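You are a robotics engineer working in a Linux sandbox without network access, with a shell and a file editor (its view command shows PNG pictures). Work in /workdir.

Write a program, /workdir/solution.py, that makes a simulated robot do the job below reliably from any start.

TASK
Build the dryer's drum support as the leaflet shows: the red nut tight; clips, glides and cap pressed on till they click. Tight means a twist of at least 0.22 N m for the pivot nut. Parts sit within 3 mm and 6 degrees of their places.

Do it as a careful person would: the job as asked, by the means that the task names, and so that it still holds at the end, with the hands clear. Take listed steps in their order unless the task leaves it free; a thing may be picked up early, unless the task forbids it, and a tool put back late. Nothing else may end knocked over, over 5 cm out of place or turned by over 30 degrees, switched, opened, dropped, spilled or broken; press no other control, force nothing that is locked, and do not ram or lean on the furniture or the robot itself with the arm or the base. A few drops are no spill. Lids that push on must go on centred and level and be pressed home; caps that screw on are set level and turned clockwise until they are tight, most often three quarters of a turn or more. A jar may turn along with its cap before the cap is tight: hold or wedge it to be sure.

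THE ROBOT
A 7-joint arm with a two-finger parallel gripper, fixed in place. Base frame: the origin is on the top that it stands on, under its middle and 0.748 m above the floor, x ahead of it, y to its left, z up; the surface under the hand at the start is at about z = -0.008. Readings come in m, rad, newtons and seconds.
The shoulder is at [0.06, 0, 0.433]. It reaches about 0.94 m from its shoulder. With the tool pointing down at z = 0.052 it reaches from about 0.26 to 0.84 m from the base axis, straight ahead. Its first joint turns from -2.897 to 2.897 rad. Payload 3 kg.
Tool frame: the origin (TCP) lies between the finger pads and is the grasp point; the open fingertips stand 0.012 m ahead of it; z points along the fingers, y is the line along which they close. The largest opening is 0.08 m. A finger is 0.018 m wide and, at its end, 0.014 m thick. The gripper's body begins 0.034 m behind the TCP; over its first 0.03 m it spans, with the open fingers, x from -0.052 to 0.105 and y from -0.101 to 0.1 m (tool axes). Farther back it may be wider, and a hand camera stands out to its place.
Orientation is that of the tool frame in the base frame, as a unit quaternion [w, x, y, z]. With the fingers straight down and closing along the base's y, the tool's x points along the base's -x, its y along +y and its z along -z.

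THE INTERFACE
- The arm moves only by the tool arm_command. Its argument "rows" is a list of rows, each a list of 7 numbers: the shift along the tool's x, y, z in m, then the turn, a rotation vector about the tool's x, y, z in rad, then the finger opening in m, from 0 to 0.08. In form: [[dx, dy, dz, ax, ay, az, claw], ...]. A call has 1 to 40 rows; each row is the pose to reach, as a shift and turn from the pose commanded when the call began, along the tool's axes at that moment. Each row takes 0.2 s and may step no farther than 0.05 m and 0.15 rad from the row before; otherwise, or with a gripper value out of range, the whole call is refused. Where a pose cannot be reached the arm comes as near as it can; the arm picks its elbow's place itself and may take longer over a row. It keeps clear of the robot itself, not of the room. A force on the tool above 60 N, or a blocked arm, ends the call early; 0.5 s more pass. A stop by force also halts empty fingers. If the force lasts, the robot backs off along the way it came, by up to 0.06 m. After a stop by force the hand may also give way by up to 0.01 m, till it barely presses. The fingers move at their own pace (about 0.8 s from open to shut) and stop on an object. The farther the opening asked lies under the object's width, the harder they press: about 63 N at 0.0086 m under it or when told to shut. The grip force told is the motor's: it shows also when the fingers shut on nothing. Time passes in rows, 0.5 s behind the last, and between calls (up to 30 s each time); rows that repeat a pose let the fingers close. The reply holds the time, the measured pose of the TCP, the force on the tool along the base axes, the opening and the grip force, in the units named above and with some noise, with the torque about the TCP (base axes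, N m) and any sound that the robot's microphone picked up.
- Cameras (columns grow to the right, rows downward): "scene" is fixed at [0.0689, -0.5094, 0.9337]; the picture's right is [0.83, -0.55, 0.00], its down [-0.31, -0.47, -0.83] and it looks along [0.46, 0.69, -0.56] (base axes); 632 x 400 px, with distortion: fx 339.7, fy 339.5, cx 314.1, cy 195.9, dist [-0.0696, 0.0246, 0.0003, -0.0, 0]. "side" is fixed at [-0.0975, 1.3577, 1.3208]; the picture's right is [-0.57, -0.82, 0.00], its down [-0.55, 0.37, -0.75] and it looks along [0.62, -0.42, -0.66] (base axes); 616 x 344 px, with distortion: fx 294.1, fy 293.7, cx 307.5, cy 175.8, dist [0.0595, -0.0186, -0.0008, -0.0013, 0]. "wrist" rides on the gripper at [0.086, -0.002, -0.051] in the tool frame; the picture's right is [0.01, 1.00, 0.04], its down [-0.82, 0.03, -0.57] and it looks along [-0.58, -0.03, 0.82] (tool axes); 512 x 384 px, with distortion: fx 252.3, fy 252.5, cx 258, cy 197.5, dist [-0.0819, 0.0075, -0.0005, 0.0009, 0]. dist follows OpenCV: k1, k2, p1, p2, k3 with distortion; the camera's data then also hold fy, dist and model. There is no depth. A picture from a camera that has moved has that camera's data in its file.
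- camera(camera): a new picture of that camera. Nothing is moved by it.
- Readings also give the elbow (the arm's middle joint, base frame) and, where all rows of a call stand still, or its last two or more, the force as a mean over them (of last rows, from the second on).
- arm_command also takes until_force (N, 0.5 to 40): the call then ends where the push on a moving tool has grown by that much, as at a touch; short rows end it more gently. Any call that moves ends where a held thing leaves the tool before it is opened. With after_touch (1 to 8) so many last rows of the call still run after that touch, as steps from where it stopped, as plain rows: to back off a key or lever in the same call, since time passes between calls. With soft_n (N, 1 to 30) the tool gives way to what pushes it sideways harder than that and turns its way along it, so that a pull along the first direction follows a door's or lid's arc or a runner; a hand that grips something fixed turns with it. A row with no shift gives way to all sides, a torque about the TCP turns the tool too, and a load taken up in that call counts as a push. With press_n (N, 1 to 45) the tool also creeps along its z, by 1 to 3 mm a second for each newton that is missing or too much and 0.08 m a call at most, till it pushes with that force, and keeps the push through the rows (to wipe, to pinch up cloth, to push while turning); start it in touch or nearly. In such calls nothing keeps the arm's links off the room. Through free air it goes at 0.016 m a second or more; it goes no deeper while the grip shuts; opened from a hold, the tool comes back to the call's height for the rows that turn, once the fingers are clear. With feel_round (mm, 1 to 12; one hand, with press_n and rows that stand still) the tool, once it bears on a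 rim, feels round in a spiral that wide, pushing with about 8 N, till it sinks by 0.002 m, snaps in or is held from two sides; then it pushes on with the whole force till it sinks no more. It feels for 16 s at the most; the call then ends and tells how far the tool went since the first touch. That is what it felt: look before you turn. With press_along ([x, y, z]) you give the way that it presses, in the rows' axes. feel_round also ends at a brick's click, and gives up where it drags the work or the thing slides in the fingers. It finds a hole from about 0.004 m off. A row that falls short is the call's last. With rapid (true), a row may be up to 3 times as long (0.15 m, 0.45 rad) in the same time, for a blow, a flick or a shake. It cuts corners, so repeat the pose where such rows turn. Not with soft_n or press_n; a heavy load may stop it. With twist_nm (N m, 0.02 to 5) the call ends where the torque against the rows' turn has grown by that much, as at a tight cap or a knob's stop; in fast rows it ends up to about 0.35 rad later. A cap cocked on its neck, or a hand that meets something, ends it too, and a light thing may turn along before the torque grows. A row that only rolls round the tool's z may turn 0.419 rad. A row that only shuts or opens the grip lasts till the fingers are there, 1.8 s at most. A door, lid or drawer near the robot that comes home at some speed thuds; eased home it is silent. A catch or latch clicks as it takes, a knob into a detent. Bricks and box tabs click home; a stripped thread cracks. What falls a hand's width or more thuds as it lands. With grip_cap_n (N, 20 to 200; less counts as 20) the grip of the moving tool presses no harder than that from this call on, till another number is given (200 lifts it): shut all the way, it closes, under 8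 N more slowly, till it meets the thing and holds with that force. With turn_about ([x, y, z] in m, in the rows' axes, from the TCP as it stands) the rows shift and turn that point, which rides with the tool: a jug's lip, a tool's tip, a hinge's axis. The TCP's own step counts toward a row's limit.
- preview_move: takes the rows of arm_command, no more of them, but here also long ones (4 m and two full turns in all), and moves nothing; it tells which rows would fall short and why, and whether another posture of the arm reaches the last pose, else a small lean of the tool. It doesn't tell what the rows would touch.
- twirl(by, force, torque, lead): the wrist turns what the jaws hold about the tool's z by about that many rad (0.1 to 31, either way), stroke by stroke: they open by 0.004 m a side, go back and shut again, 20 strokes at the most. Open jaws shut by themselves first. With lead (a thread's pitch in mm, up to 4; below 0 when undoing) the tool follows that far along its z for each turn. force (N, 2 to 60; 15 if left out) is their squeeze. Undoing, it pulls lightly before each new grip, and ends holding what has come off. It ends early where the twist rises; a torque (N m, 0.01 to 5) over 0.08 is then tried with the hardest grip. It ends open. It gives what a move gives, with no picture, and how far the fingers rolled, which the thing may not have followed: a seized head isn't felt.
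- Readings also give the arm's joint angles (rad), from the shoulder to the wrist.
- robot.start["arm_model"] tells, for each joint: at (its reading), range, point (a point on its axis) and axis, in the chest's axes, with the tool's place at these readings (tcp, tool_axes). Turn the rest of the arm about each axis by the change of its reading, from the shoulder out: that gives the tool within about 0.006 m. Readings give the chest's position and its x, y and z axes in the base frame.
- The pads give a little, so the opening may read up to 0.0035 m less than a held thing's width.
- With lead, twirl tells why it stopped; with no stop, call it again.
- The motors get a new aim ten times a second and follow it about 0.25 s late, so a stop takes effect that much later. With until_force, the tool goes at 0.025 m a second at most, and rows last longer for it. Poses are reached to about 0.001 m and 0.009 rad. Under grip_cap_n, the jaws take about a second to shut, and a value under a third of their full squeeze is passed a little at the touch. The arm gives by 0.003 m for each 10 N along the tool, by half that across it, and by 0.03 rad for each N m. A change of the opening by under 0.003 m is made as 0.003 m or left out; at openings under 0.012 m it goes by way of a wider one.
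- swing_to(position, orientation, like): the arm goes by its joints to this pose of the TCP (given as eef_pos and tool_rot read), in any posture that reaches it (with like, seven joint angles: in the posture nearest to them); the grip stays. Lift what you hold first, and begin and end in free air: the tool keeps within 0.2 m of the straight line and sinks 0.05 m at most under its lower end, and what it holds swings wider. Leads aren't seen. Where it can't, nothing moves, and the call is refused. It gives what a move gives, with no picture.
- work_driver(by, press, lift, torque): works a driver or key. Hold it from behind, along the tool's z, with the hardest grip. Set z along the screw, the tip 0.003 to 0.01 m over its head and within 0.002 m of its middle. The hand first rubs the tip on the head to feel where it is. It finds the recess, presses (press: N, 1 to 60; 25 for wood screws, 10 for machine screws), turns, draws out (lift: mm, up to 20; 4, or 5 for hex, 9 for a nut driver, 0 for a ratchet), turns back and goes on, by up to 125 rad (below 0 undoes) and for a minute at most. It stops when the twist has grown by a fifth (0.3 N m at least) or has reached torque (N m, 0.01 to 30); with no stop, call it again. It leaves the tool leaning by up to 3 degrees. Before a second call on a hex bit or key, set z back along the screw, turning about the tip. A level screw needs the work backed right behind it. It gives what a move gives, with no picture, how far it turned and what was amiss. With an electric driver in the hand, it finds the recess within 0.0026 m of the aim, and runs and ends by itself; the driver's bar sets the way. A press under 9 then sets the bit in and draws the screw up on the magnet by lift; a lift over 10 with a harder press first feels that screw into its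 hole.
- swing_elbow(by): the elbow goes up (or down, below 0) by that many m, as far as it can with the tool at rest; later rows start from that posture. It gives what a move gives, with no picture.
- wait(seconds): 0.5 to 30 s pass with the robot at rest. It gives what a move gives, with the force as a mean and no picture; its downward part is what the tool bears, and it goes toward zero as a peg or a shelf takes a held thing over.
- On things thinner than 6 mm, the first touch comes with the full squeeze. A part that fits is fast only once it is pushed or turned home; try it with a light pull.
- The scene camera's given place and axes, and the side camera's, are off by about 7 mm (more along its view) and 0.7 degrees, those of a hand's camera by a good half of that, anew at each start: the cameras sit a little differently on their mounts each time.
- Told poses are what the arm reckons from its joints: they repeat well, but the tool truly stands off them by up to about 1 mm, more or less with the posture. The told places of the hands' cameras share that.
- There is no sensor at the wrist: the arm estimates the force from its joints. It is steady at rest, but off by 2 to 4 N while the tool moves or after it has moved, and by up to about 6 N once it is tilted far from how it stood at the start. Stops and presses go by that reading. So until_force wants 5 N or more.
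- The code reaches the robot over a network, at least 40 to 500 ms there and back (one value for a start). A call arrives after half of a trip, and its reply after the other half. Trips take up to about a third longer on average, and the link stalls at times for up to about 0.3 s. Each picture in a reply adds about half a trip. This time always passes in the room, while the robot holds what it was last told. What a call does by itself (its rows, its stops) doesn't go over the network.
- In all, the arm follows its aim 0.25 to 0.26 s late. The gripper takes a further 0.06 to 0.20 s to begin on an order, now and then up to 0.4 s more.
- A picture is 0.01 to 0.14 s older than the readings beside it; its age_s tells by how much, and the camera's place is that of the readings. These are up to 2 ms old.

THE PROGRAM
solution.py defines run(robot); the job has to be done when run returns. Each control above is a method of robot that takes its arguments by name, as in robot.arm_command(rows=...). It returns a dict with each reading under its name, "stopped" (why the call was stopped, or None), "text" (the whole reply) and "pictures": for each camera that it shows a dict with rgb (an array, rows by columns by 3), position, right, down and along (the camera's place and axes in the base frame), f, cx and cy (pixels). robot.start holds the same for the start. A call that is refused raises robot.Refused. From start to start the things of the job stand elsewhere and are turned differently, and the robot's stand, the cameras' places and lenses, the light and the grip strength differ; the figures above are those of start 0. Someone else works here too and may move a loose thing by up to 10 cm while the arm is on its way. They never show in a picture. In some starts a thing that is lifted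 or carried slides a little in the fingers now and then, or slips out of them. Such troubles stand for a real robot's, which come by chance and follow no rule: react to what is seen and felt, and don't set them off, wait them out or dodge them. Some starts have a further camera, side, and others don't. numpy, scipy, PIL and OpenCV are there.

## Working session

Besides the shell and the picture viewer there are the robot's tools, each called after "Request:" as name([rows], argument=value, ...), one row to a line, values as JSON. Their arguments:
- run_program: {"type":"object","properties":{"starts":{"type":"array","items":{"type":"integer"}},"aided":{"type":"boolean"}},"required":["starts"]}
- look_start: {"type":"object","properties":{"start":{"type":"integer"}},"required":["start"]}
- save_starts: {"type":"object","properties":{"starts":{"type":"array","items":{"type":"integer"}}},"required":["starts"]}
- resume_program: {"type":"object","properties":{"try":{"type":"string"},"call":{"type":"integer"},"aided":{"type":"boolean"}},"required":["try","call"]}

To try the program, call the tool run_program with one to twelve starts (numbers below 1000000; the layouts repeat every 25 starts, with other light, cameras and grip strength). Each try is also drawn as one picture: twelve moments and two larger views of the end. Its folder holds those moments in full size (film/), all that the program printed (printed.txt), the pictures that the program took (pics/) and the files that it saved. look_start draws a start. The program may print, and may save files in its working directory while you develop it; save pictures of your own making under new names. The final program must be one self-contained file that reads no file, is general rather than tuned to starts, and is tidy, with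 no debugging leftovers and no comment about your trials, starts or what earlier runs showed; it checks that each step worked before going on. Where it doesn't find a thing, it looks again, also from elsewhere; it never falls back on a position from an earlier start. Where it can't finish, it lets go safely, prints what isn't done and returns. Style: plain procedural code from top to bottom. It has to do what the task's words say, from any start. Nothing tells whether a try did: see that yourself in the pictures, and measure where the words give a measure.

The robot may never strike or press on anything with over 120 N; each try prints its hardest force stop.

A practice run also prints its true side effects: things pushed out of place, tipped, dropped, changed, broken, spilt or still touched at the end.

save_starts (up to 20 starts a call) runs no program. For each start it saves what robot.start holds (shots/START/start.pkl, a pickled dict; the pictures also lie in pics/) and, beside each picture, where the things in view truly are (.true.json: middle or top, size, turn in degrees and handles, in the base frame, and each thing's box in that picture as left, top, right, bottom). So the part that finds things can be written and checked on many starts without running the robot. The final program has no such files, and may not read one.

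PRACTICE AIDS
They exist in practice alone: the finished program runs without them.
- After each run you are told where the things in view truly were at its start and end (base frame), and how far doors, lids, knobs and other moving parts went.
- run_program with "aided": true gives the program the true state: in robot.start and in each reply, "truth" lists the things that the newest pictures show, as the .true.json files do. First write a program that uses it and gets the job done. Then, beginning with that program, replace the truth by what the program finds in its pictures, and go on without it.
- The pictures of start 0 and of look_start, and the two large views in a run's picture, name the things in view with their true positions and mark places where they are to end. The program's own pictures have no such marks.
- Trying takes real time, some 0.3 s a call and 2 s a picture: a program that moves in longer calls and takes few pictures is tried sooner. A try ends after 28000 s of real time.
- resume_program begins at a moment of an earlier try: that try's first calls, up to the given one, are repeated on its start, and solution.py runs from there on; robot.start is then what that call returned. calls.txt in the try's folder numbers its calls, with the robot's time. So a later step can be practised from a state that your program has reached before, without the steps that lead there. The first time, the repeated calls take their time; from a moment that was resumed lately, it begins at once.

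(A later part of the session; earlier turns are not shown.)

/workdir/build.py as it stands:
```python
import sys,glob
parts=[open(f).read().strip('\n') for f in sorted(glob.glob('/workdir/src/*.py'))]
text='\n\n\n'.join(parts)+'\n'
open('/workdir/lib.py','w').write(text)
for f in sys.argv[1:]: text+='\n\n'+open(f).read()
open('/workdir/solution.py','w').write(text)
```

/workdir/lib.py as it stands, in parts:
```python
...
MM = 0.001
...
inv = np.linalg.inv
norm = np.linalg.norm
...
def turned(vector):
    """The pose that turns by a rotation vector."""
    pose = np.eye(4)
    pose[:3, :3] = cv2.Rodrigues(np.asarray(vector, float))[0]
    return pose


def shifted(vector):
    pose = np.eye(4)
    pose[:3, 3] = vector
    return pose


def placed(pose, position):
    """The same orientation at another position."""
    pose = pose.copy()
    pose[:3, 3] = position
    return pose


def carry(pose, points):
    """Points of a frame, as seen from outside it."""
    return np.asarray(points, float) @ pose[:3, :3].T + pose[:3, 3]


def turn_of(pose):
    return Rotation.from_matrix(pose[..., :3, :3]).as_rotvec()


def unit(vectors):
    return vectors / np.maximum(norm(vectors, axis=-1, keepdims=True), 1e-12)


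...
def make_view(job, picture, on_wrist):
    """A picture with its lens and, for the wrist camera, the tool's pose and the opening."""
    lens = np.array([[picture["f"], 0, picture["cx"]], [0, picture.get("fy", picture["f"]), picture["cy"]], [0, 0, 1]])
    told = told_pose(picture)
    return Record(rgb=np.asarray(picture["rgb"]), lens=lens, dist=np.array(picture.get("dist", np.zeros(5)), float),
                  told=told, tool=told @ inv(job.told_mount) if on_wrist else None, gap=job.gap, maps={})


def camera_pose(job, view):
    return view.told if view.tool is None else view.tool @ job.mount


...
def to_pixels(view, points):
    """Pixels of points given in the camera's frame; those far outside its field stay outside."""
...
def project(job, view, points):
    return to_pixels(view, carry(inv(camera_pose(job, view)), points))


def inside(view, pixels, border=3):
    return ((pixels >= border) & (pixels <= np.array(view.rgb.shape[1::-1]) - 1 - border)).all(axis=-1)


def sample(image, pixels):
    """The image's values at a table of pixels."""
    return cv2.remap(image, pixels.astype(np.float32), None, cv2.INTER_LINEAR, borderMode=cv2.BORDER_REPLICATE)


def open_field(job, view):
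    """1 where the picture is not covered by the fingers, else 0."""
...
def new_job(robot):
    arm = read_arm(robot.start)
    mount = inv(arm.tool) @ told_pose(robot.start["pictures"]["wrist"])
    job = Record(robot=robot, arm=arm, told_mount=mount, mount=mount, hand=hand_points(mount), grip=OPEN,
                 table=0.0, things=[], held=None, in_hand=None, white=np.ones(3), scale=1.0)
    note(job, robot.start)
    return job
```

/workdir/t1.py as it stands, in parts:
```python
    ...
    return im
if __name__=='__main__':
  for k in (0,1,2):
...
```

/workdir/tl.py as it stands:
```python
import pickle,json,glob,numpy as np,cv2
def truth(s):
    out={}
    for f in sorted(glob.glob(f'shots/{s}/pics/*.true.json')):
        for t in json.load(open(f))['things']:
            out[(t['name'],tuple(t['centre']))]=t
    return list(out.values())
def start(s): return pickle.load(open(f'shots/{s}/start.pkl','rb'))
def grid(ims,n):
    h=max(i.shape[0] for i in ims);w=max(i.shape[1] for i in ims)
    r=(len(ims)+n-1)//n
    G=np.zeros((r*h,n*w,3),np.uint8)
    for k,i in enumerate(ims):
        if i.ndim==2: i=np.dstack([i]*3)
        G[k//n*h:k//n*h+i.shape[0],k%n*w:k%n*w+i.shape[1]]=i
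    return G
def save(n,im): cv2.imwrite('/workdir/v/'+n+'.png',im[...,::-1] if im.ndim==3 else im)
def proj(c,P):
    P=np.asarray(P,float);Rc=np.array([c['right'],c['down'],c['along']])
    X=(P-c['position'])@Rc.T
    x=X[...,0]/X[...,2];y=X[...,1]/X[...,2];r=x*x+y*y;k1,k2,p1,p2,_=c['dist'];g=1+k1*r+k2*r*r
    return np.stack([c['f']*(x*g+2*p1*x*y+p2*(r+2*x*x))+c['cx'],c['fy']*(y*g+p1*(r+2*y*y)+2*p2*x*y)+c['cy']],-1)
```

View /workdir/v/a.png

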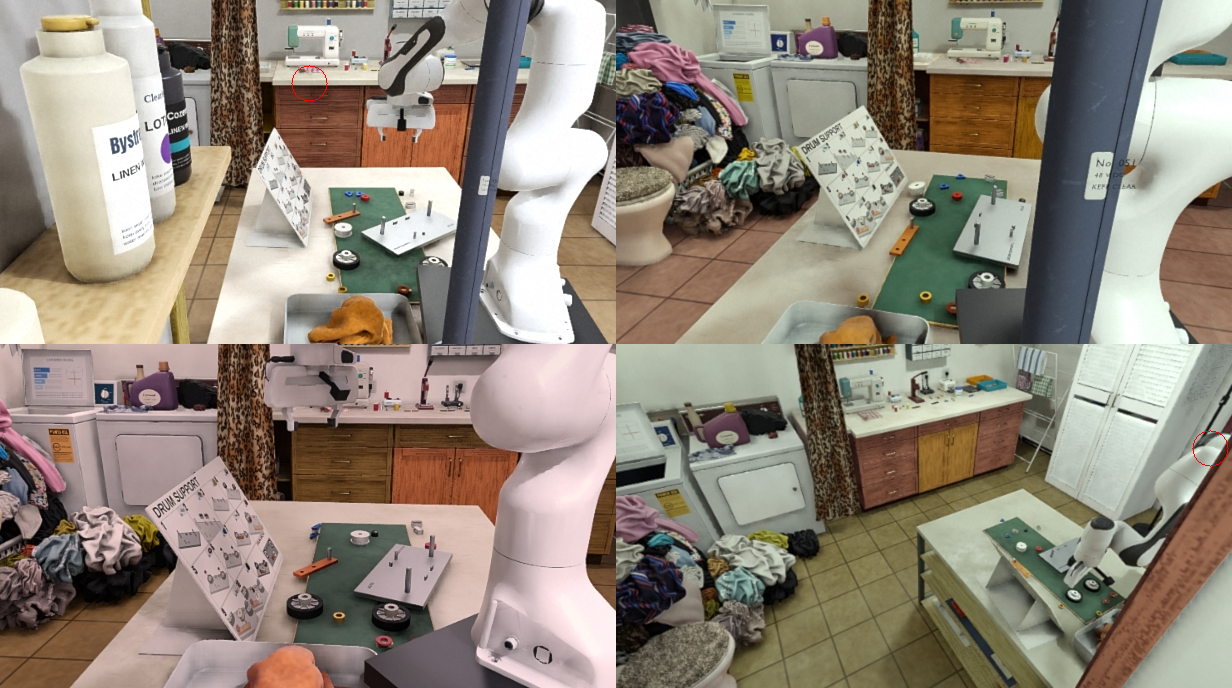

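Request:
run_program(starts=[100,101,102,103], aided=true)

```text
start 100: the program ran to its end; ended at 36 s after 21 calls; force stops 0; side effects: none; picture: runs/005_start100/film.png
truly, at the start (base frame, m): drum support bracket middle [0.474, 0.164, 0.035], turned 2.0 degrees; idler arm middle [0.455, 0.336, 0.021], turned -112.0 degrees; idler pulley middle [0.585, 0.293, 0.012], turned -125.0 degrees; brass spacer middle [0.145, 0.327, -0.002], turned -37.0 degrees; drum roller middle [0.33, 0.315, 0.016], turned -158.0 degrees; fiber washer middle [0.187, 0.198, 0.01], turned 169.0 degrees; brass spacer middle [0.185, 0.375, -0.002], turned -35.0 degrees; drum roller middle [0.257, 0.19, 0.016], turned -113.0 degrees; fiber washer middle [0.183, 0.128, 0.01], turned -171.0 degrees; pivot nut middle [0.712, 0.183, 0.01], turned 32.0 degrees; axle cap middle [0.687, 0.032, 0.0], turned -13.0 degrees; triangle clip middle [0.722, 0.309, 0.006], turned -121.0 degrees; drum glide middle [0.653, 0.078, 0.01], turned -179.0 degrees; triangle clip middle [0.852, 0.157, -0.004], turned -101.0 degrees; drum glide middle [0.739, 0.017, 0.001], turned 140.0 degrees; orange t-shirt middle [0.001, 0.36, 0.027], its own corners (two of the hem, then the upper outer ends) [[0.08, 0.359, -0.003], [0.007, 0.356, -0.003], [-0.042, 0.461, -0.003], [0.05, 0.28, -0.003]], the middle of its top edge [-0.082, 0.388, 0.001], 20% lying open
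truly, at the end (base frame, m): drum support bracket middle [0.474, 0.164, 0.035], turned 2.0 degrees; idler arm middle [0.455, 0.336, 0.021], turned -112.0 degrees; idler pulley middle [0.585, 0.293, 0.012], turned -125.0 degrees; brass spacer middle [0.145, 0.327, -0.002], turned -37.0 degrees; drum roller middle [0.33, 0.315, 0.016], turned -158.0 degrees; fiber washer middle [0.187, 0.198, 0.01], turned 169.0 degrees; brass spacer middle [0.185, 0.375, -0.002], turned -35.0 degrees; drum roller middle [0.257, 0.19, 0.016], turned -113.0 degrees; fiber washer middle [0.183, 0.128, 0.01], turned -171.0 degrees; pivot nut middle [0.712, 0.183, 0.01], turned 32.0 degrees; axle cap middle [0.687, 0.032, 0.0], turned -13.0 degrees; triangle clip middle [0.722, 0.309, 0.006], turned -121.0 degrees; drum glide middle [0.653, 0.078, 0.01], turned -179.0 degrees; triangle clip middle [0.852, 0.157, -0.004], turned -101.0 degrees; drum glide middle [0.739, 0.017, 0.001], turned 140.0 degrees; green work board middle [0.485, 0.209, 0.0], turned -4.0 degrees
board 0.483803391456604 0.2167217880487442 0.661210834980011 0.2628273069858551 3.0816644716861217
board 0.48395290970802307 0.2167128175497055 0.6615102887153625 0.2628273069858551 3.0816644716861217
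real 36.9374725818634 1.74895551

start 101: the program ran to its end; ended at 30 s after 21 calls; force stops 0; side effects: none; picture: runs/005_start101/film.png
truly, at the start (base frame, m): drum support bracket middle [0.514, 0.416, 0.035], turned -56.0 degrees; idler arm middle [0.565, 0.206, 0.022], turned 159.0 degrees; idler pulley middle [0.368, 0.241, 0.013], turned -49.0 degrees; brass spacer middle [0.846, 0.096, -0.002], turned -10.0 degrees; drum roller middle [0.694, 0.191, 0.017], turned -108.0 degrees; fiber washer middle [0.806, 0.288, 0.011], turned 161.0 degrees; brass spacer middle [0.796, 0.145, 0.008], turned 87.0 degrees; drum roller middle [0.746, 0.354, 0.017], turned 114.0 degrees; fiber washer middle [0.813, 0.352, 0.011], turned -7.0 degrees; pivot nut middle [0.309, 0.297, 0.01], turned -75.0 degrees; axle cap middle [0.166, 0.471, 0.0], turned -50.0 degrees; triangle clip middle [0.125, 0.24, -0.003], turned -4.0 degrees; drum glide middle [0.253, 0.368, 0.011], turned 92.0 degrees; triangle clip middle [0.248, 0.219, 0.006], turned -12.0 degrees; drum glide middle [0.177, 0.368, 0.011], turned 34.0 degrees; green work board middle [0.507, 0.282, 0.001], turned 175.0 degrees
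truly, at the end (base frame, m): drum support bracket middle [0.514, 0.416, 0.035], turned -56.0 degrees; idler arm middle [0.565, 0.206, 0.022], turned 159.0 degrees; idler pulley middle [0.368, 0.241, 0.013], turned -49.0 degrees; brass spacer middle [0.846, 0.096, -0.002], turned -10.0 degrees; drum roller middle [0.694, 0.191, 0.017], turned -108.0 degrees; fiber washer middle [0.806, 0.288, 0.011], turned 161.0 degrees; brass spacer middle [0.796, 0.145, 0.008], turned 87.0 degrees; drum roller middle [0.746, 0.354, 0.017], turned 114.0 degrees; fiber washer middle [0.813, 0.352, 0.011], turned -7.0 degrees; pivot nut middle [0.309, 0.297, 0.01], turned -75.0 degrees; axle cap middle [0.166, 0.471, 0.0], turned -50.0 degrees; triangle clip middle [0.125, 0.24, -0.003], turned -4.0 degrees; drum glide middle [0.253, 0.368, 0.011], turned 92.0 degrees; triangle clip middle [0.248, 0.219, 0.006], turned -12.0 degrees; drum glide middle [0.177, 0.368, 0.011], turned 34.0 degrees; green work board middle [0.507, 0.282, 0.001], turned 175.0 degrees
board 0.5168748497962952 0.2859799563884735 0.6579181551933289 0.25663602352142334 3.055387194368364
board 0.508668065071106 0.28534841537475586 0.6735859513282776 0.2566688358783722 3.0509327911290978
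real 32.24198246002197 1.746671316

start 102: the program ran to its end; ended at 38 s after 21 calls; force stops 0; side effects: none; picture: runs/005_start102/film.png
truly, at the start (base frame, m): drum support bracket middle [0.424, 0.238, 0.037], turned -125.0 degrees; idler arm middle [0.596, 0.186, 0.021], turned 56.0 degrees; idler pulley middle [0.515, 0.022, 0.007], turned 42.0 degrees; brass spacer middle [0.587, 0.4, 0.006], turned -127.0 degrees; drum roller middle [0.649, 0.305, 0.016], turned 119.0 degrees; fiber washer middle [0.608, 0.469, 0.01], turned 81.0 degrees; brass spacer middle [0.708, 0.47, -0.003], turned 108.0 degrees; drum roller middle [0.458, 0.499, 0.011], turned -114.0 degrees; fiber washer middle [0.556, 0.513, 0.01], turned -128.0 degrees; pivot nut middle [0.303, 0.025, 0.009], turned -8.0 degrees; axle cap middle [0.183, 0.094, -0.001], turned -132.0 degrees; triangle clip middle [0.209, -0.071, -0.005], turned 59.0 degrees; drum glide middle [0.252, 0.039, 0.009], turned 104.0 degrees; triangle clip middle [0.364, -0.173, -0.005], turned 13.0 degrees; drum glide middle [0.193, 0.161, 0.0], turned -105.0 degrees; green work board middle [0.462, 0.211, -0.001], turned -125.0 degrees
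truly, at the end (base frame, m): drum support bracket middle [0.424, 0.238, 0.037], turned -125.0 degrees; idler arm middle [0.596, 0.186, 0.021], turned 56.0 degrees; idler pulley middle [0.515, 0.022, 0.007], turned 42.0 degrees; brass spacer middle [0.587, 0.4, 0.006], turned -127.0 degrees; drum roller middle [0.649, 0.305, 0.016], turned 119.0 degrees; fiber washer middle [0.608, 0.469, 0.01], turned 81.0 degrees; brass spacer middle [0.708, 0.47, -0.003], turned 108.0 degrees; drum roller middle [0.458, 0.499, 0.011], turned -114.0 degrees; fiber washer middle [0.556, 0.513, 0.01], turned -128.0 degrees; pivot nut middle [0.303, 0.025, 0.009], turned -8.0 degrees; axle cap middle [0.183, 0.094, -0.001], turned -132.0 degrees; triangle clip middle [0.209, -0.071, -0.005], turned 59.0 degrees; drum glide middle [0.252, 0.039, 0.009], turned 104.0 degrees; triangle clip middle [0.364, -0.173, -0.005], turned 13.0 degrees; drum glide middle [0.193, 0.161, 0.0], turned -105.0 degrees; green work board middle [0.462, 0.211, -0.001], turned -125.0 degrees
board 0.46324479579925537 0.23668012022972107 0.6528534293174744 0.28161361813545227 0.956133354303401
board 0.46206697821617126 0.23501156270503998 0.6569383144378662 0.28161361813545227 0.956133354303401
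real 37.79588079452515 1.789593084

start 103: the program ran to its end; ended at 30 s after 21 calls; force stops 0; side effects: none; picture: runs/005_start103/film.png
truly, at the start (base frame, m): drum support bracket middle [0.484, 0.196, 0.041], turned -45.0 degrees; idler arm middle [0.543, 0.435, 0.027], turned -51.0 degrees; idler pulley middle [0.438, 0.423, 0.017], turned -119.0 degrees; brass spacer middle [0.127, 0.402, 0.012], turned 169.0 degrees; drum roller middle [0.271, 0.402, 0.021], turned 156.0 degrees; fiber washer middle [0.155, 0.243, 0.015], turned -165.0 degrees; brass spacer middle [0.196, 0.44, 0.002], turned -18.0 degrees; drum roller middle [0.275, 0.156, 0.021], turned -144.0 degrees; fiber washer middle [0.164, 0.177, 0.015], turned 160.0 degrees; pivot nut middle [0.693, 0.359, 0.014], turned -171.0 degrees; axle cap middle [0.786, 0.223, 0.004], turned 4.0 degrees; triangle clip middle [0.734, 0.379, 0.01], turned 178.0 degrees; drum glide middle [0.685, 0.199, 0.005], turned -74.0 degrees; triangle clip middle [0.727, 0.421, 0.01], turned 105.0 degrees; drum glide middle [0.793, 0.182, 0.005], turned -8.0 degrees; green work board middle [0.464, 0.321, 0.004], turned 9.0 degrees
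truly, at the end (base frame, m): drum support bracket middle [0.484, 0.196, 0.041], turned -45.0 degrees; idler arm middle [0.543, 0.435, 0.027], turned -51.0 degrees; idler pulley middle [0.438, 0.423, 0.017], turned -119.0 degrees; brass spacer middle [0.127, 0.402, 0.012], turned 169.0 degrees; drum roller middle [0.271, 0.402, 0.021], turned 156.0 degrees; fiber washer middle [0.155, 0.243, 0.015], turned -165.0 degrees; brass spacer middle [0.196, 0.44, 0.002], turned -18.0 degrees; drum roller middle [0.275, 0.156, 0.021], turned -144.0 degrees; fiber washer middle [0.164, 0.177, 0.015], turned 160.0 degrees; pivot nut middle [0.693, 0.359, 0.014], turned -171.0 degrees; axle cap middle [0.786, 0.223, 0.004], turned 4.0 degrees; triangle clip middle [0.734, 0.379, 0.01], turned 178.0 degrees; drum glide middle [0.685, 0.199, 0.005], turned -74.0 degrees; triangle clip middle [0.727, 0.421, 0.01], turned 105.0 degrees; drum glide middle [0.793, 0.182, 0.005], turned -8.0 degrees; green work board middle [0.464, 0.321, 0.004], turned 9.0 degrees
board 0.45874491333961487 0.32528144121170044 0.7081066370010376 0.26591816544532776 0.15991310292127947
board 0.45874491333961487 0.32528144121170044 0.7081066370010376 0.26591816544532776 0.15991310292127947
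real 32.27073073387146 1.741246448
```

```bash
cd /workdir; python3 -c "
from lib import *
from tl import *
st,log,T=pickle.load(open(glob.glob('runs/*start101/survey.pkl')[0],'rb'))
save('a',grid([cv2.resize(v.rgb,None,fx=.75,fy=.75,interpolation=cv2.INTER_AREA) for v in log],5))
"
```

```text
(no output)
```

View /workdir/v/a.png

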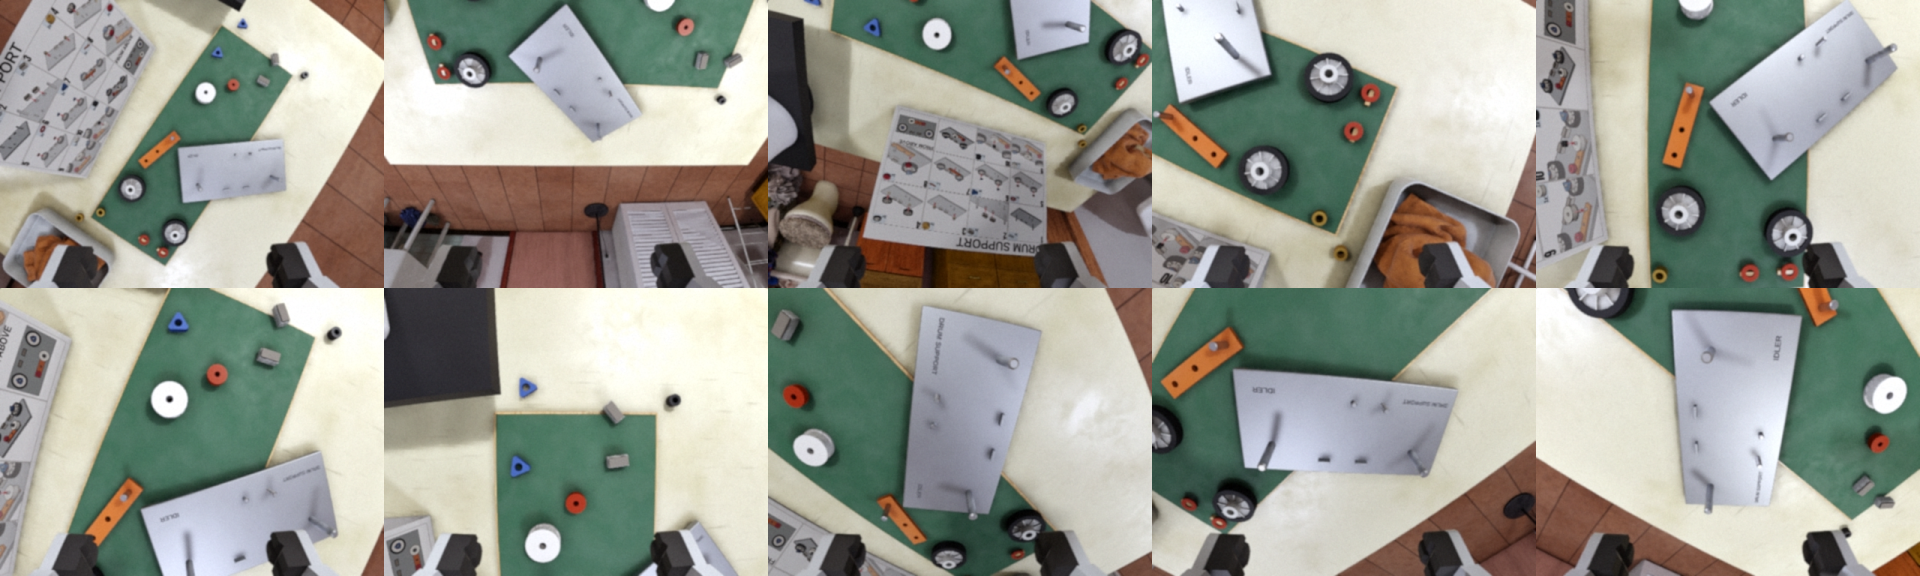

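```bash
cd /workdir
cat > src/30_shapes.py <<'E'
# ---------------------------------------------------------------- shapes, in mm at their usual size

def circle(radius, x=0.0, y=0.0, count=36):
    angles = np.arange(count) * 2 * np.pi / count
    return np.column_stack([x + radius * np.cos(angles), y + radius * np.sin(angles)])


def rectangle(length, width, x=0.0, y=0.0):
    return np.array([(1, 1), (-1, 1), (-1, -1), (1, -1)]) * (length / 2, width / 2) + (x, y)


def rounded(corners, radius):
    points = np.vstack([circle(radius, x, y, 24) for x, y in corners])
    return points[ConvexHull(points).vertices]


def level(outline, z):
    return np.column_stack([outline, np.full(len(outline), z)])


def prism(outline, bottom, top):
    return np.vstack([level(outline, bottom), level(outline, top)])


def post(radius, bottom, top, x=0.0, y=0.0, chamfer=1.0):
    return np.vstack([prism(circle(radius, x, y), bottom, top - chamfer), level(circle(radius - chamfer, x, y), top)])


def make_shape(solids, marks=(), spacing=1.2, round_solids=()):
    """An edge model from convex solids and from marks (closed lines, each with the normal of its face)."""
    lines, hulls, blocks = [], [], []
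    for number, points in enumerate(solids):
        hull = ConvexHull(points)
        for face, neighbours in enumerate(hull.neighbors):
            for other in neighbours[neighbours > face]:
                one, two = hull.equations[[face, other], :3]
                if one @ two < 0.9999:
                    lines.append((*points[np.intersect1d(hull.simplices[face], hull.simplices[other])],
                                  one, two, one @ two < 0.8))
        low, high = points.min(axis=0) * MM, points.max(axis=0) * MM
        hulls.append(Record(corners=points * MM, planes=np.unique(hull.equations.round(6), axis=0) * (1, 1, 1, MM),
                            middle=(low + high) / 2, span=norm(high - low) / 2))
        blocks.append((np.eye(4), low, high, (high - low)[:2].min() / 2 * (number in round_solids)))
    for points, normal in marks:
        lines += [(a, b, normal, normal, True) for a, b in zip(points, np.roll(points, 1, axis=0))]
    rows = []
    for a, b, one, two, sharp in lines:
        count = int(np.ceil(norm(b - a) / spacing))
        rows += [((a + (b - a) * (k + 0.5) / count) * MM, (b - a) / count * MM, one, two, sharp) for k in range(count)]
    points, steps, one, two, sharp = map(np.array, zip(*rows))
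    corners = np.vstack(solids) * MM
    return Record(points=points, steps=steps, one=one, two=two, sharp=sharp, hulls=hulls, blocks=blocks,
                  corners=corners, height=corners[:, 2].max(), radius=norm(corners[:, :2], axis=1).max())


def ring_shape(radius, height, bore):
    return make_shape([prism(circle(radius), 0, height)],
                      [(level(circle(bore), height), Z), (level(circle(bore), 0), -Z)], round_solids=[0])
E
cat > src/40_fit.py <<'E'
# ---------------------------------------------------------------- fitting edge models to pictures

def new_thing(kind, pose, size=1.0):
    return Record(kind=kind, shape=SHAPES[kind], pose=pose, size=np.ones(3) * size, views=[])


def middle_of(thing):
    return carry(thing.pose, Z * thing.shape.height * thing.size / 2)


def slopes(view):
    """How brightness and colour change from pixel to pixel, to the right and downward."""
    if "slopes" not in view.maps:
        mixed = view.rgb.astype(np.float32) @ np.float32([[0.3, 0.7, 0.3], [0.55, -0.7, 0.3], [0.15, 0, -0.6]])
        smooth = cv2.GaussianBlur(mixed, (0, 0), 0.6)
        view.maps["slopes"] = [cv2.Scharr(smooth, -1, dx, dy) / 32 for dx, dy in ((1, 0), (0, 1))]
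    return view.maps["slopes"]


def edge_strength(view, pixels, normals):
    """The strength of edges across the normals, at a row of pixels for each of them."""
    right, down = (sample(slope, pixels) for slope in slopes(view))
    nx, ny = normals[:, None, :1], normals[:, None, 1:]
    return np.sqrt(np.maximum(((right * nx + down * ny) ** 2 - (right * ny - down * nx) ** 2).sum(axis=-1), 0))


def hidden_by(thing, points, eye):
    """Which points of the room the thing hides from the eye."""
    into = inv(thing.pose)
    points, eye = carry(into, points) / thing.size, carry(into, eye) / thing.size
    rays, hidden = unit(eye - points), np.zeros(len(points), bool)
    for hull in thing.shape.hulls:
        near = np.flatnonzero(norm(np.cross(hull.middle - points, rays), axis=1) < hull.span)
        if len(near):
            outside = points[near] @ hull.planes[:, :3].T + hull.planes[:, 3] + 0.05 * MM
            rate = rays[near] @ hull.planes[:, :3].T + 1e-12
            enter = np.where(rate < 0, -outside / rate, 0).max(axis=1)
            hidden[near] |= enter < np.where(rate > 0, -outside / rate, 9).min(axis=1)
    return hidden


def seen_edges(job, view, thing, others=()):
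    """The thing's edge points that face the camera: where they lie, their normals and lengths in the picture."""
    shape, camera = thing.shape, camera_pose(job, view)
    rays = carry(inv(thing.pose), camera[:3, 3]) / thing.size - shape.points
    one, two = (shape.one * rays).sum(axis=1) > 0, (shape.two * rays).sum(axis=1) > 0
    index = np.flatnonzero((one != two) | (one & shape.sharp))
    for cover in [thing] + [other for other in others if other is not thing]:
        index = index[~hidden_by(cover, carry(thing.pose, shape.points[index] * thing.size), camera[:3, 3])]
    into, local = inv(camera) @ thing.pose, shape.points[index] * thing.size
    pixels = to_pixels(view, carry(into, local))
    along = to_pixels(view, carry(into, local + shape.steps[index] * thing.size)) - pixels
    shown = inside(view, pixels)
    columns, rows = np.rint(pixels[shown]).astype(int).T
    shown[shown] = open_field(job, view)[rows, columns] > 0
    return Record(local=local[shown], into=into, pixels=pixels[shown], normals=unit(along[shown, ::-1] * (1, -1)),
                  lengths=norm(along[shown], axis=1), share=shown.mean() if len(shown) else 0.0)


def nearest_edges(view, edges, reach):
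    """For each edge point how far along its normal the picture's edge lies, in pixels, and how clear it is."""
    offsets = np.arange(-reach - 1.5, reach + 1.6, 0.5)
    strength = edge_strength(view, edges.pixels[:, None] + offsets[:, None] * edges.normals[:, None], edges.normals)
    centre = strength[:, 2:-2]
    peaks = centre * ((centre >= strength[:, 1:-3]) & (centre > strength[:, 3:-1]))
    rows, best = np.arange(len(peaks)), np.argmax(np.sqrt(peaks) * np.exp(-0.8 * (offsets[2:-2] / reach) ** 2), axis=1)
    before, top, after = (strength[rows, best + k] for k in (0, 2, 4))
    offset = offsets[best + 2] + np.clip((after - before) / np.maximum(4 * top - 2 * before - 2 * after, 1e-6), -0.6, 0.6)
    return offset, peaks[rows, best] ** 2 / (peaks[rows, best] ** 2 + 9)


def edge_rates(view, edges):
    """How the edge points move along their normals as the thing turns, shifts and grows, and as the camera moves."""
    seen = carry(edges.into, edges.local)
    by_camera = np.column_stack([((to_pixels(view, seen + 1e-5 * axis) - edges.pixels) * edges.normals).sum(axis=1)
                                 for axis in np.eye(3)]) / 1e-5
    by_thing = by_camera @ edges.into[:3, :3]
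    growth = by_thing * edges.local
    return (np.column_stack([np.cross(edges.local, by_thing), by_thing, growth, growth.sum(axis=1)]),
            -np.column_stack([np.cross(seen, by_camera), by_camera]))


def freedom(tilt=0.0, turn=0.0, slide=0.0, rise=0.0, stretch=(0, 0, 0), grow=0.0):
    """How far a fit may readily take a thing, along its own axes."""
    return np.maximum([tilt, tilt, turn, slide, slide, rise, *stretch, grow], 1e-7)


def fit(job, things, views, freedoms, reaches=(4, 3, 2, 1.5, 1.5), others=(), camera=None):
    """Moves the things, and the wrist camera's mount if it has a freedom, till their edges meet the pictures'."""
    weights = np.concatenate([*freedoms, (freedom() if camera is None else camera)[:6]]) ** -2.0
    total = np.zeros(len(weights))
    for reach in reaches:
        tables = []
        for (number, thing), view in product(enumerate(things), views):
            edges = seen_edges(job, view, thing, others)
            if len(edges.pixels) > 5:
                rates = np.zeros((len(edges.pixels), len(weights)))
                rates[:, 10 * number:10 * number + 10], rates[:, -6:] = edge_rates(view, edges)
                offset, clear = nearest_edges(view, edges, reach)
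                tables.append((rates, offset, clear * np.minimum(edges.lengths, 4) / 3))
        if not tables:
            return
        rates, offset, trust = map(np.concatenate, zip(*tables))
        step = np.zeros(len(weights))
        for width in (0.7, 0.45, 0.3):
            weighted = rates.T * trust / (1 + ((offset - rates @ step) / (width * reach)) ** 2)
            step = np.linalg.solve(weighted @ rates + np.diag(weights), weighted @ offset - weights * total)
        total += step
        for thing, change in zip(things, step[:-6].reshape(-1, 10)):
            thing.pose = thing.pose @ placed(turned(change[:3]), change[3:6])
            thing.size = thing.size * (1 + change[6:9] + change[9])
        if camera is not None:
            job.mount = job.mount @ placed(turned(step[-6:-3]), step[-3:])


def edge_match(job, thing, views, others=()):
    """The share of the thing's edges that the pictures bear out."""
    met, length = 0.0, 1e-9
    for view in views:
        edges = seen_edges(job, view, thing, others)
        if len(edges.pixels) > 5:
            offset, clear = nearest_edges(view, edges, 2)
            met += (edges.lengths * clear * np.exp(-0.5 * offset ** 2)).sum()
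            length += edges.lengths.sum()
    return met / length
E
cat >> tl.py <<'E'
def draw(job,view,things,box=None,f=4,others=(),gam=1.0,dots=True):
    import lib
    if box is None:
        p=np.vstack([lib.project(job,view,lib.carry(t.pose,t.shape.corners*t.size)) for t in things]);c=(p.min(0)+p.max(0))/2;h=(p.max(0)-p.min(0)).max()/2*1.15+4
        box=(c[0]-h,c[1]-h,c[0]+h,c[1]+h)
    if f>20: f=f/(box[2]-box[0])
    M=np.array([[f,0,-box[0]*f],[0,f,-box[1]*f]])
    im=cv2.warpAffine((255*(view.rgb/255.)**gam).astype(np.uint8),M,(int(round((box[2]-box[0])*f)),int(round((box[3]-box[1])*f))),flags=cv2.INTER_CUBIC)
    for t in things if dots else []:
        for p in lib.seen_edges(job,view,t,others).pixels:
            q=np.rint((p-box[:2])*f).astype(int)
            if 0<=q[0]<im.shape[1] and 0<=q[1]<im.shape[0]: im[q[1],q[0]]=(0,255,255) if t.kind not in('bracket','leaflet','basket','glide','pulley') else (255,0,0)
    return im
def survey(s):
    import lib
    st,log,T=pickle.load(open(sorted(glob.glob(f'/workdir/runs/*start{s}/survey.pkl'))[-1],'rb'))
    return lib.new_job(lib.Record(start=st)),log,T
KIND={'drum support bracket':'bracket','idler arm':'idler arm','idler pulley':'pulley','drum roller':'roller','fiber washer':'washer','brass spacer':'spacer','pivot nut':'nut','axle cap':'cap','triangle clip':'clip','drum glide':'glide','green work board':'board','drum support leaflet':'leaflet'}
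E
cat > src/31_models.py <<'E'
PLATE = 12.0
AXLES, TABS, STUD, PIN = [(-105, 32), (105, 32)], [(-28, 52), (28, 52)], (-40, -42), (0, -42)
ARM_HOLES, ARM_AXLE, ARM_THICK = (-45.5, -5.5), 43.5, 8.0
TRIANGLE = rounded(circle(13.0, count=3), 3.6)

SHAPES = {
    "bracket": make_shape(
        [prism(rectangle(300, 150), 0, PLATE)] + [post(6, PLATE, 70, *at) for at in AXLES]
        + [post(4.5, PLATE, 36, *STUD), post(4, PLATE, 21, *PIN)] + [prism(rectangle(18, 3, *at), PLATE, 21) for at in TABS],
        spacing=2.5, round_solids=[1, 2, 3, 4]),
    "glide": make_shape([prism(rectangle(32, 16), 0, 14), prism(rectangle(30, 14), 14, 18)],
                        [(level(rectangle(19, 4), 0), -Z)]),
    "spacer": ring_shape(11, 12, 6.5),
    "roller": make_shape([prism(circle(37), 0, 16), prism(circle(12.5), 16, 30)],
                         [(level(circle(6.5), 30), Z), (level(circle(28), 16), Z)], spacing=2.5, round_solids=[0, 1]),
    "washer": ring_shape(14, 3, 6.5),
    "clip": make_shape([prism(TRIANGLE, 0, 9)], [(level(circle(6.3), 9), Z), (level(circle(6.3), 0), -Z)]),
    "idler arm": make_shape([prism(rectangle(127, 28), 0, ARM_THICK), post(4.5, ARM_THICK, 40, ARM_AXLE)],
                            [(level(circle(4.8, x), z), up) for x in ARM_HOLES for z, up in ((ARM_THICK, Z), (0, -Z))],
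                            spacing=2.0, round_solids=[1]),
    "nut": ring_shape(15, 17, 4.2),
    "pulley": make_shape([prism(circle(26), 19, 22), prism(circle(22), 3, 19), prism(circle(26), 0, 3)],
                         [(level(circle(5.3), 22), Z), (level(circle(5.3), 0), -Z)], spacing=2.5, round_solids=[0, 1, 2]),
    "cap": make_shape([prism(circle(10), 0, 15)], [(level(circle(5), 0), -Z)], round_solids=[0]),
}
E
python3 build.py; cat > m0.py <<'E'
from lib import *
from tl import *
def ex0():
    job=new_job(Record(start=start(0)))
    o=pickle.load(open('runs/003_start0/ex0.pkl','rb'))
    V=[make_view(job,c['pictures']['wrist'],True) for t,r,c in o]
    for v,x in zip(V,o): v.tag=x[0]
    return job,V,truth(25)
def things_of(T):
    s=[t for t in T if 'bracket' in t['name']][0]['size'][0]/.3;out=[]
    for t in T:
        k=KIND.get(t['name'])
        if k in SHAPES and k not in('board','leaflet') and (t['tilt']==0 or k=='bracket'):
            P=shifted(t['centre'])@turned(Z*np.radians(t['yaw']))@shifted(-Z*SHAPES[k].height*s/2)
            if k=='clip': P=P@shifted(-Y*.0033)@turned(Z*np.pi/2)
            out.append(new_thing(k,P,s));out[-1].true=P.copy()
    return out
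def cal(job,V,T):
    th=things_of(T);use=[t for t in th if t.kind in('bracket','roller','pulley','nut','idler arm')]
    F=freedom(.03,.03,.002,.002,(.01,.01,.05))
    fit(job,use,V,[freedom(.03,.01,.0003,.0003)]*len(use),(10,10,8,6,4),th,freedom(.01,.01,.005,.005))
    fit(job,th,V,[F]*len(th),(4,3,2,2,1.5,1.5),th,freedom(.01,.01,.005,.005))
    return th
if __name__=='__main__':
    job,V,T=ex0();th=cal(job,V,T)
    D=inv(job.told_mount)@job.mount;print(np.degrees(turn_of(D)).round(2),(D[:3,3]*1e3).round(2))
    ims=[]
    for t in th:
        print(t.kind,((t.pose-t.true)[:3,3]*1e3).round(1),np.degrees(turn_of(inv(t.true)@t.pose)).round(1),(t.size/.97).round(3),round(edge_match(job,t,V,th),2))
    for k in SHAPES:
        if k=='bracket':continue
        t,v=min(product([t for t in th if t.kind==k],V),key=lambda x:norm(camera_pose(job,x[1])[:3,3]-x[0].pose[:3,3])+norm(project(job,x[1],x[0].pose[:3,3])-(256,192))/1000)
        ims.append(draw(job,v,[t],f=380,gam=.7))
    save('a',grid(ims,5));save('b',draw(job,V[4],[th[0]],(0,0,512,250),3.5))
E
time python3 m0.py
```

```text
[-0.07 -0.14  0.28] [1.17 1.53 1.36]
bracket [ 0.1 -0.2  2.6] [0.2 0.1 0.1] [0.998 0.993 0.947] 0.66
idler arm [-0.5  0.3  0.8] [ 0.5  0.1 -0.4] [1.001 1.006 0.925] 0.7
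pulley [-0.1 -0.3  0.4] [0.  0.1 0.1] [1.004 1.006 1.01 ] 0.7
spacer [-0.3 -0.1  1. ] [0.2 0.6 0.1] [1.002 0.999 0.973] 0.81
roller [0.1 0.1 2.7] [ 0.1 -0.1 -0.4] [1.005 1.005 0.958] 0.68
washer [-0.1  0.4  1.1] [ 0.4 -0.8 -0. ] [1.003 1.002 0.956] 0.77
spacer [ 0.1 -1.7  0.3] [ 0.   0.1 -0. ] [0.994 0.995 0.999] 0.8
roller [-0.  -0.4  3.5] [-0.1  0.   0.2] [1.006 1.005 0.917] 0.65
washer [-0.7 -0.3  1.1] [ 0.2 -0.7 -0. ] [1.002 1.002 0.968] 0.79
nut [-0.3 -0.3  0.1] [-0.1 -0.7 -0.1] [1.002 1.007 0.996] 0.75
cap [-0.2 -0.  -0.9] [ 0.2 -0.6  0. ] [0.999 0.992 0.858] 0.87
clip [-0.2 -0.3  0.1] [ 0.6 -0.2 -0.3] [1.019 1.011 1.004] 0.81
glide [ 0.1 -0.4  0.4] [-0.2 -0.4  0.3] [0.993 0.988 0.969] 0.71
clip [-0.  -0.5  0.6] [ 0.  -0.5 -0.5] [1.002 1.005 0.979] 0.89
glide [ 0.1 -0.3  0. ] [ 0.8 -0.7 -0.2] [0.995 0.99  0.946] 0.68
real	0m12.024s
user	0m13.655s
sys	0m0.687s
```

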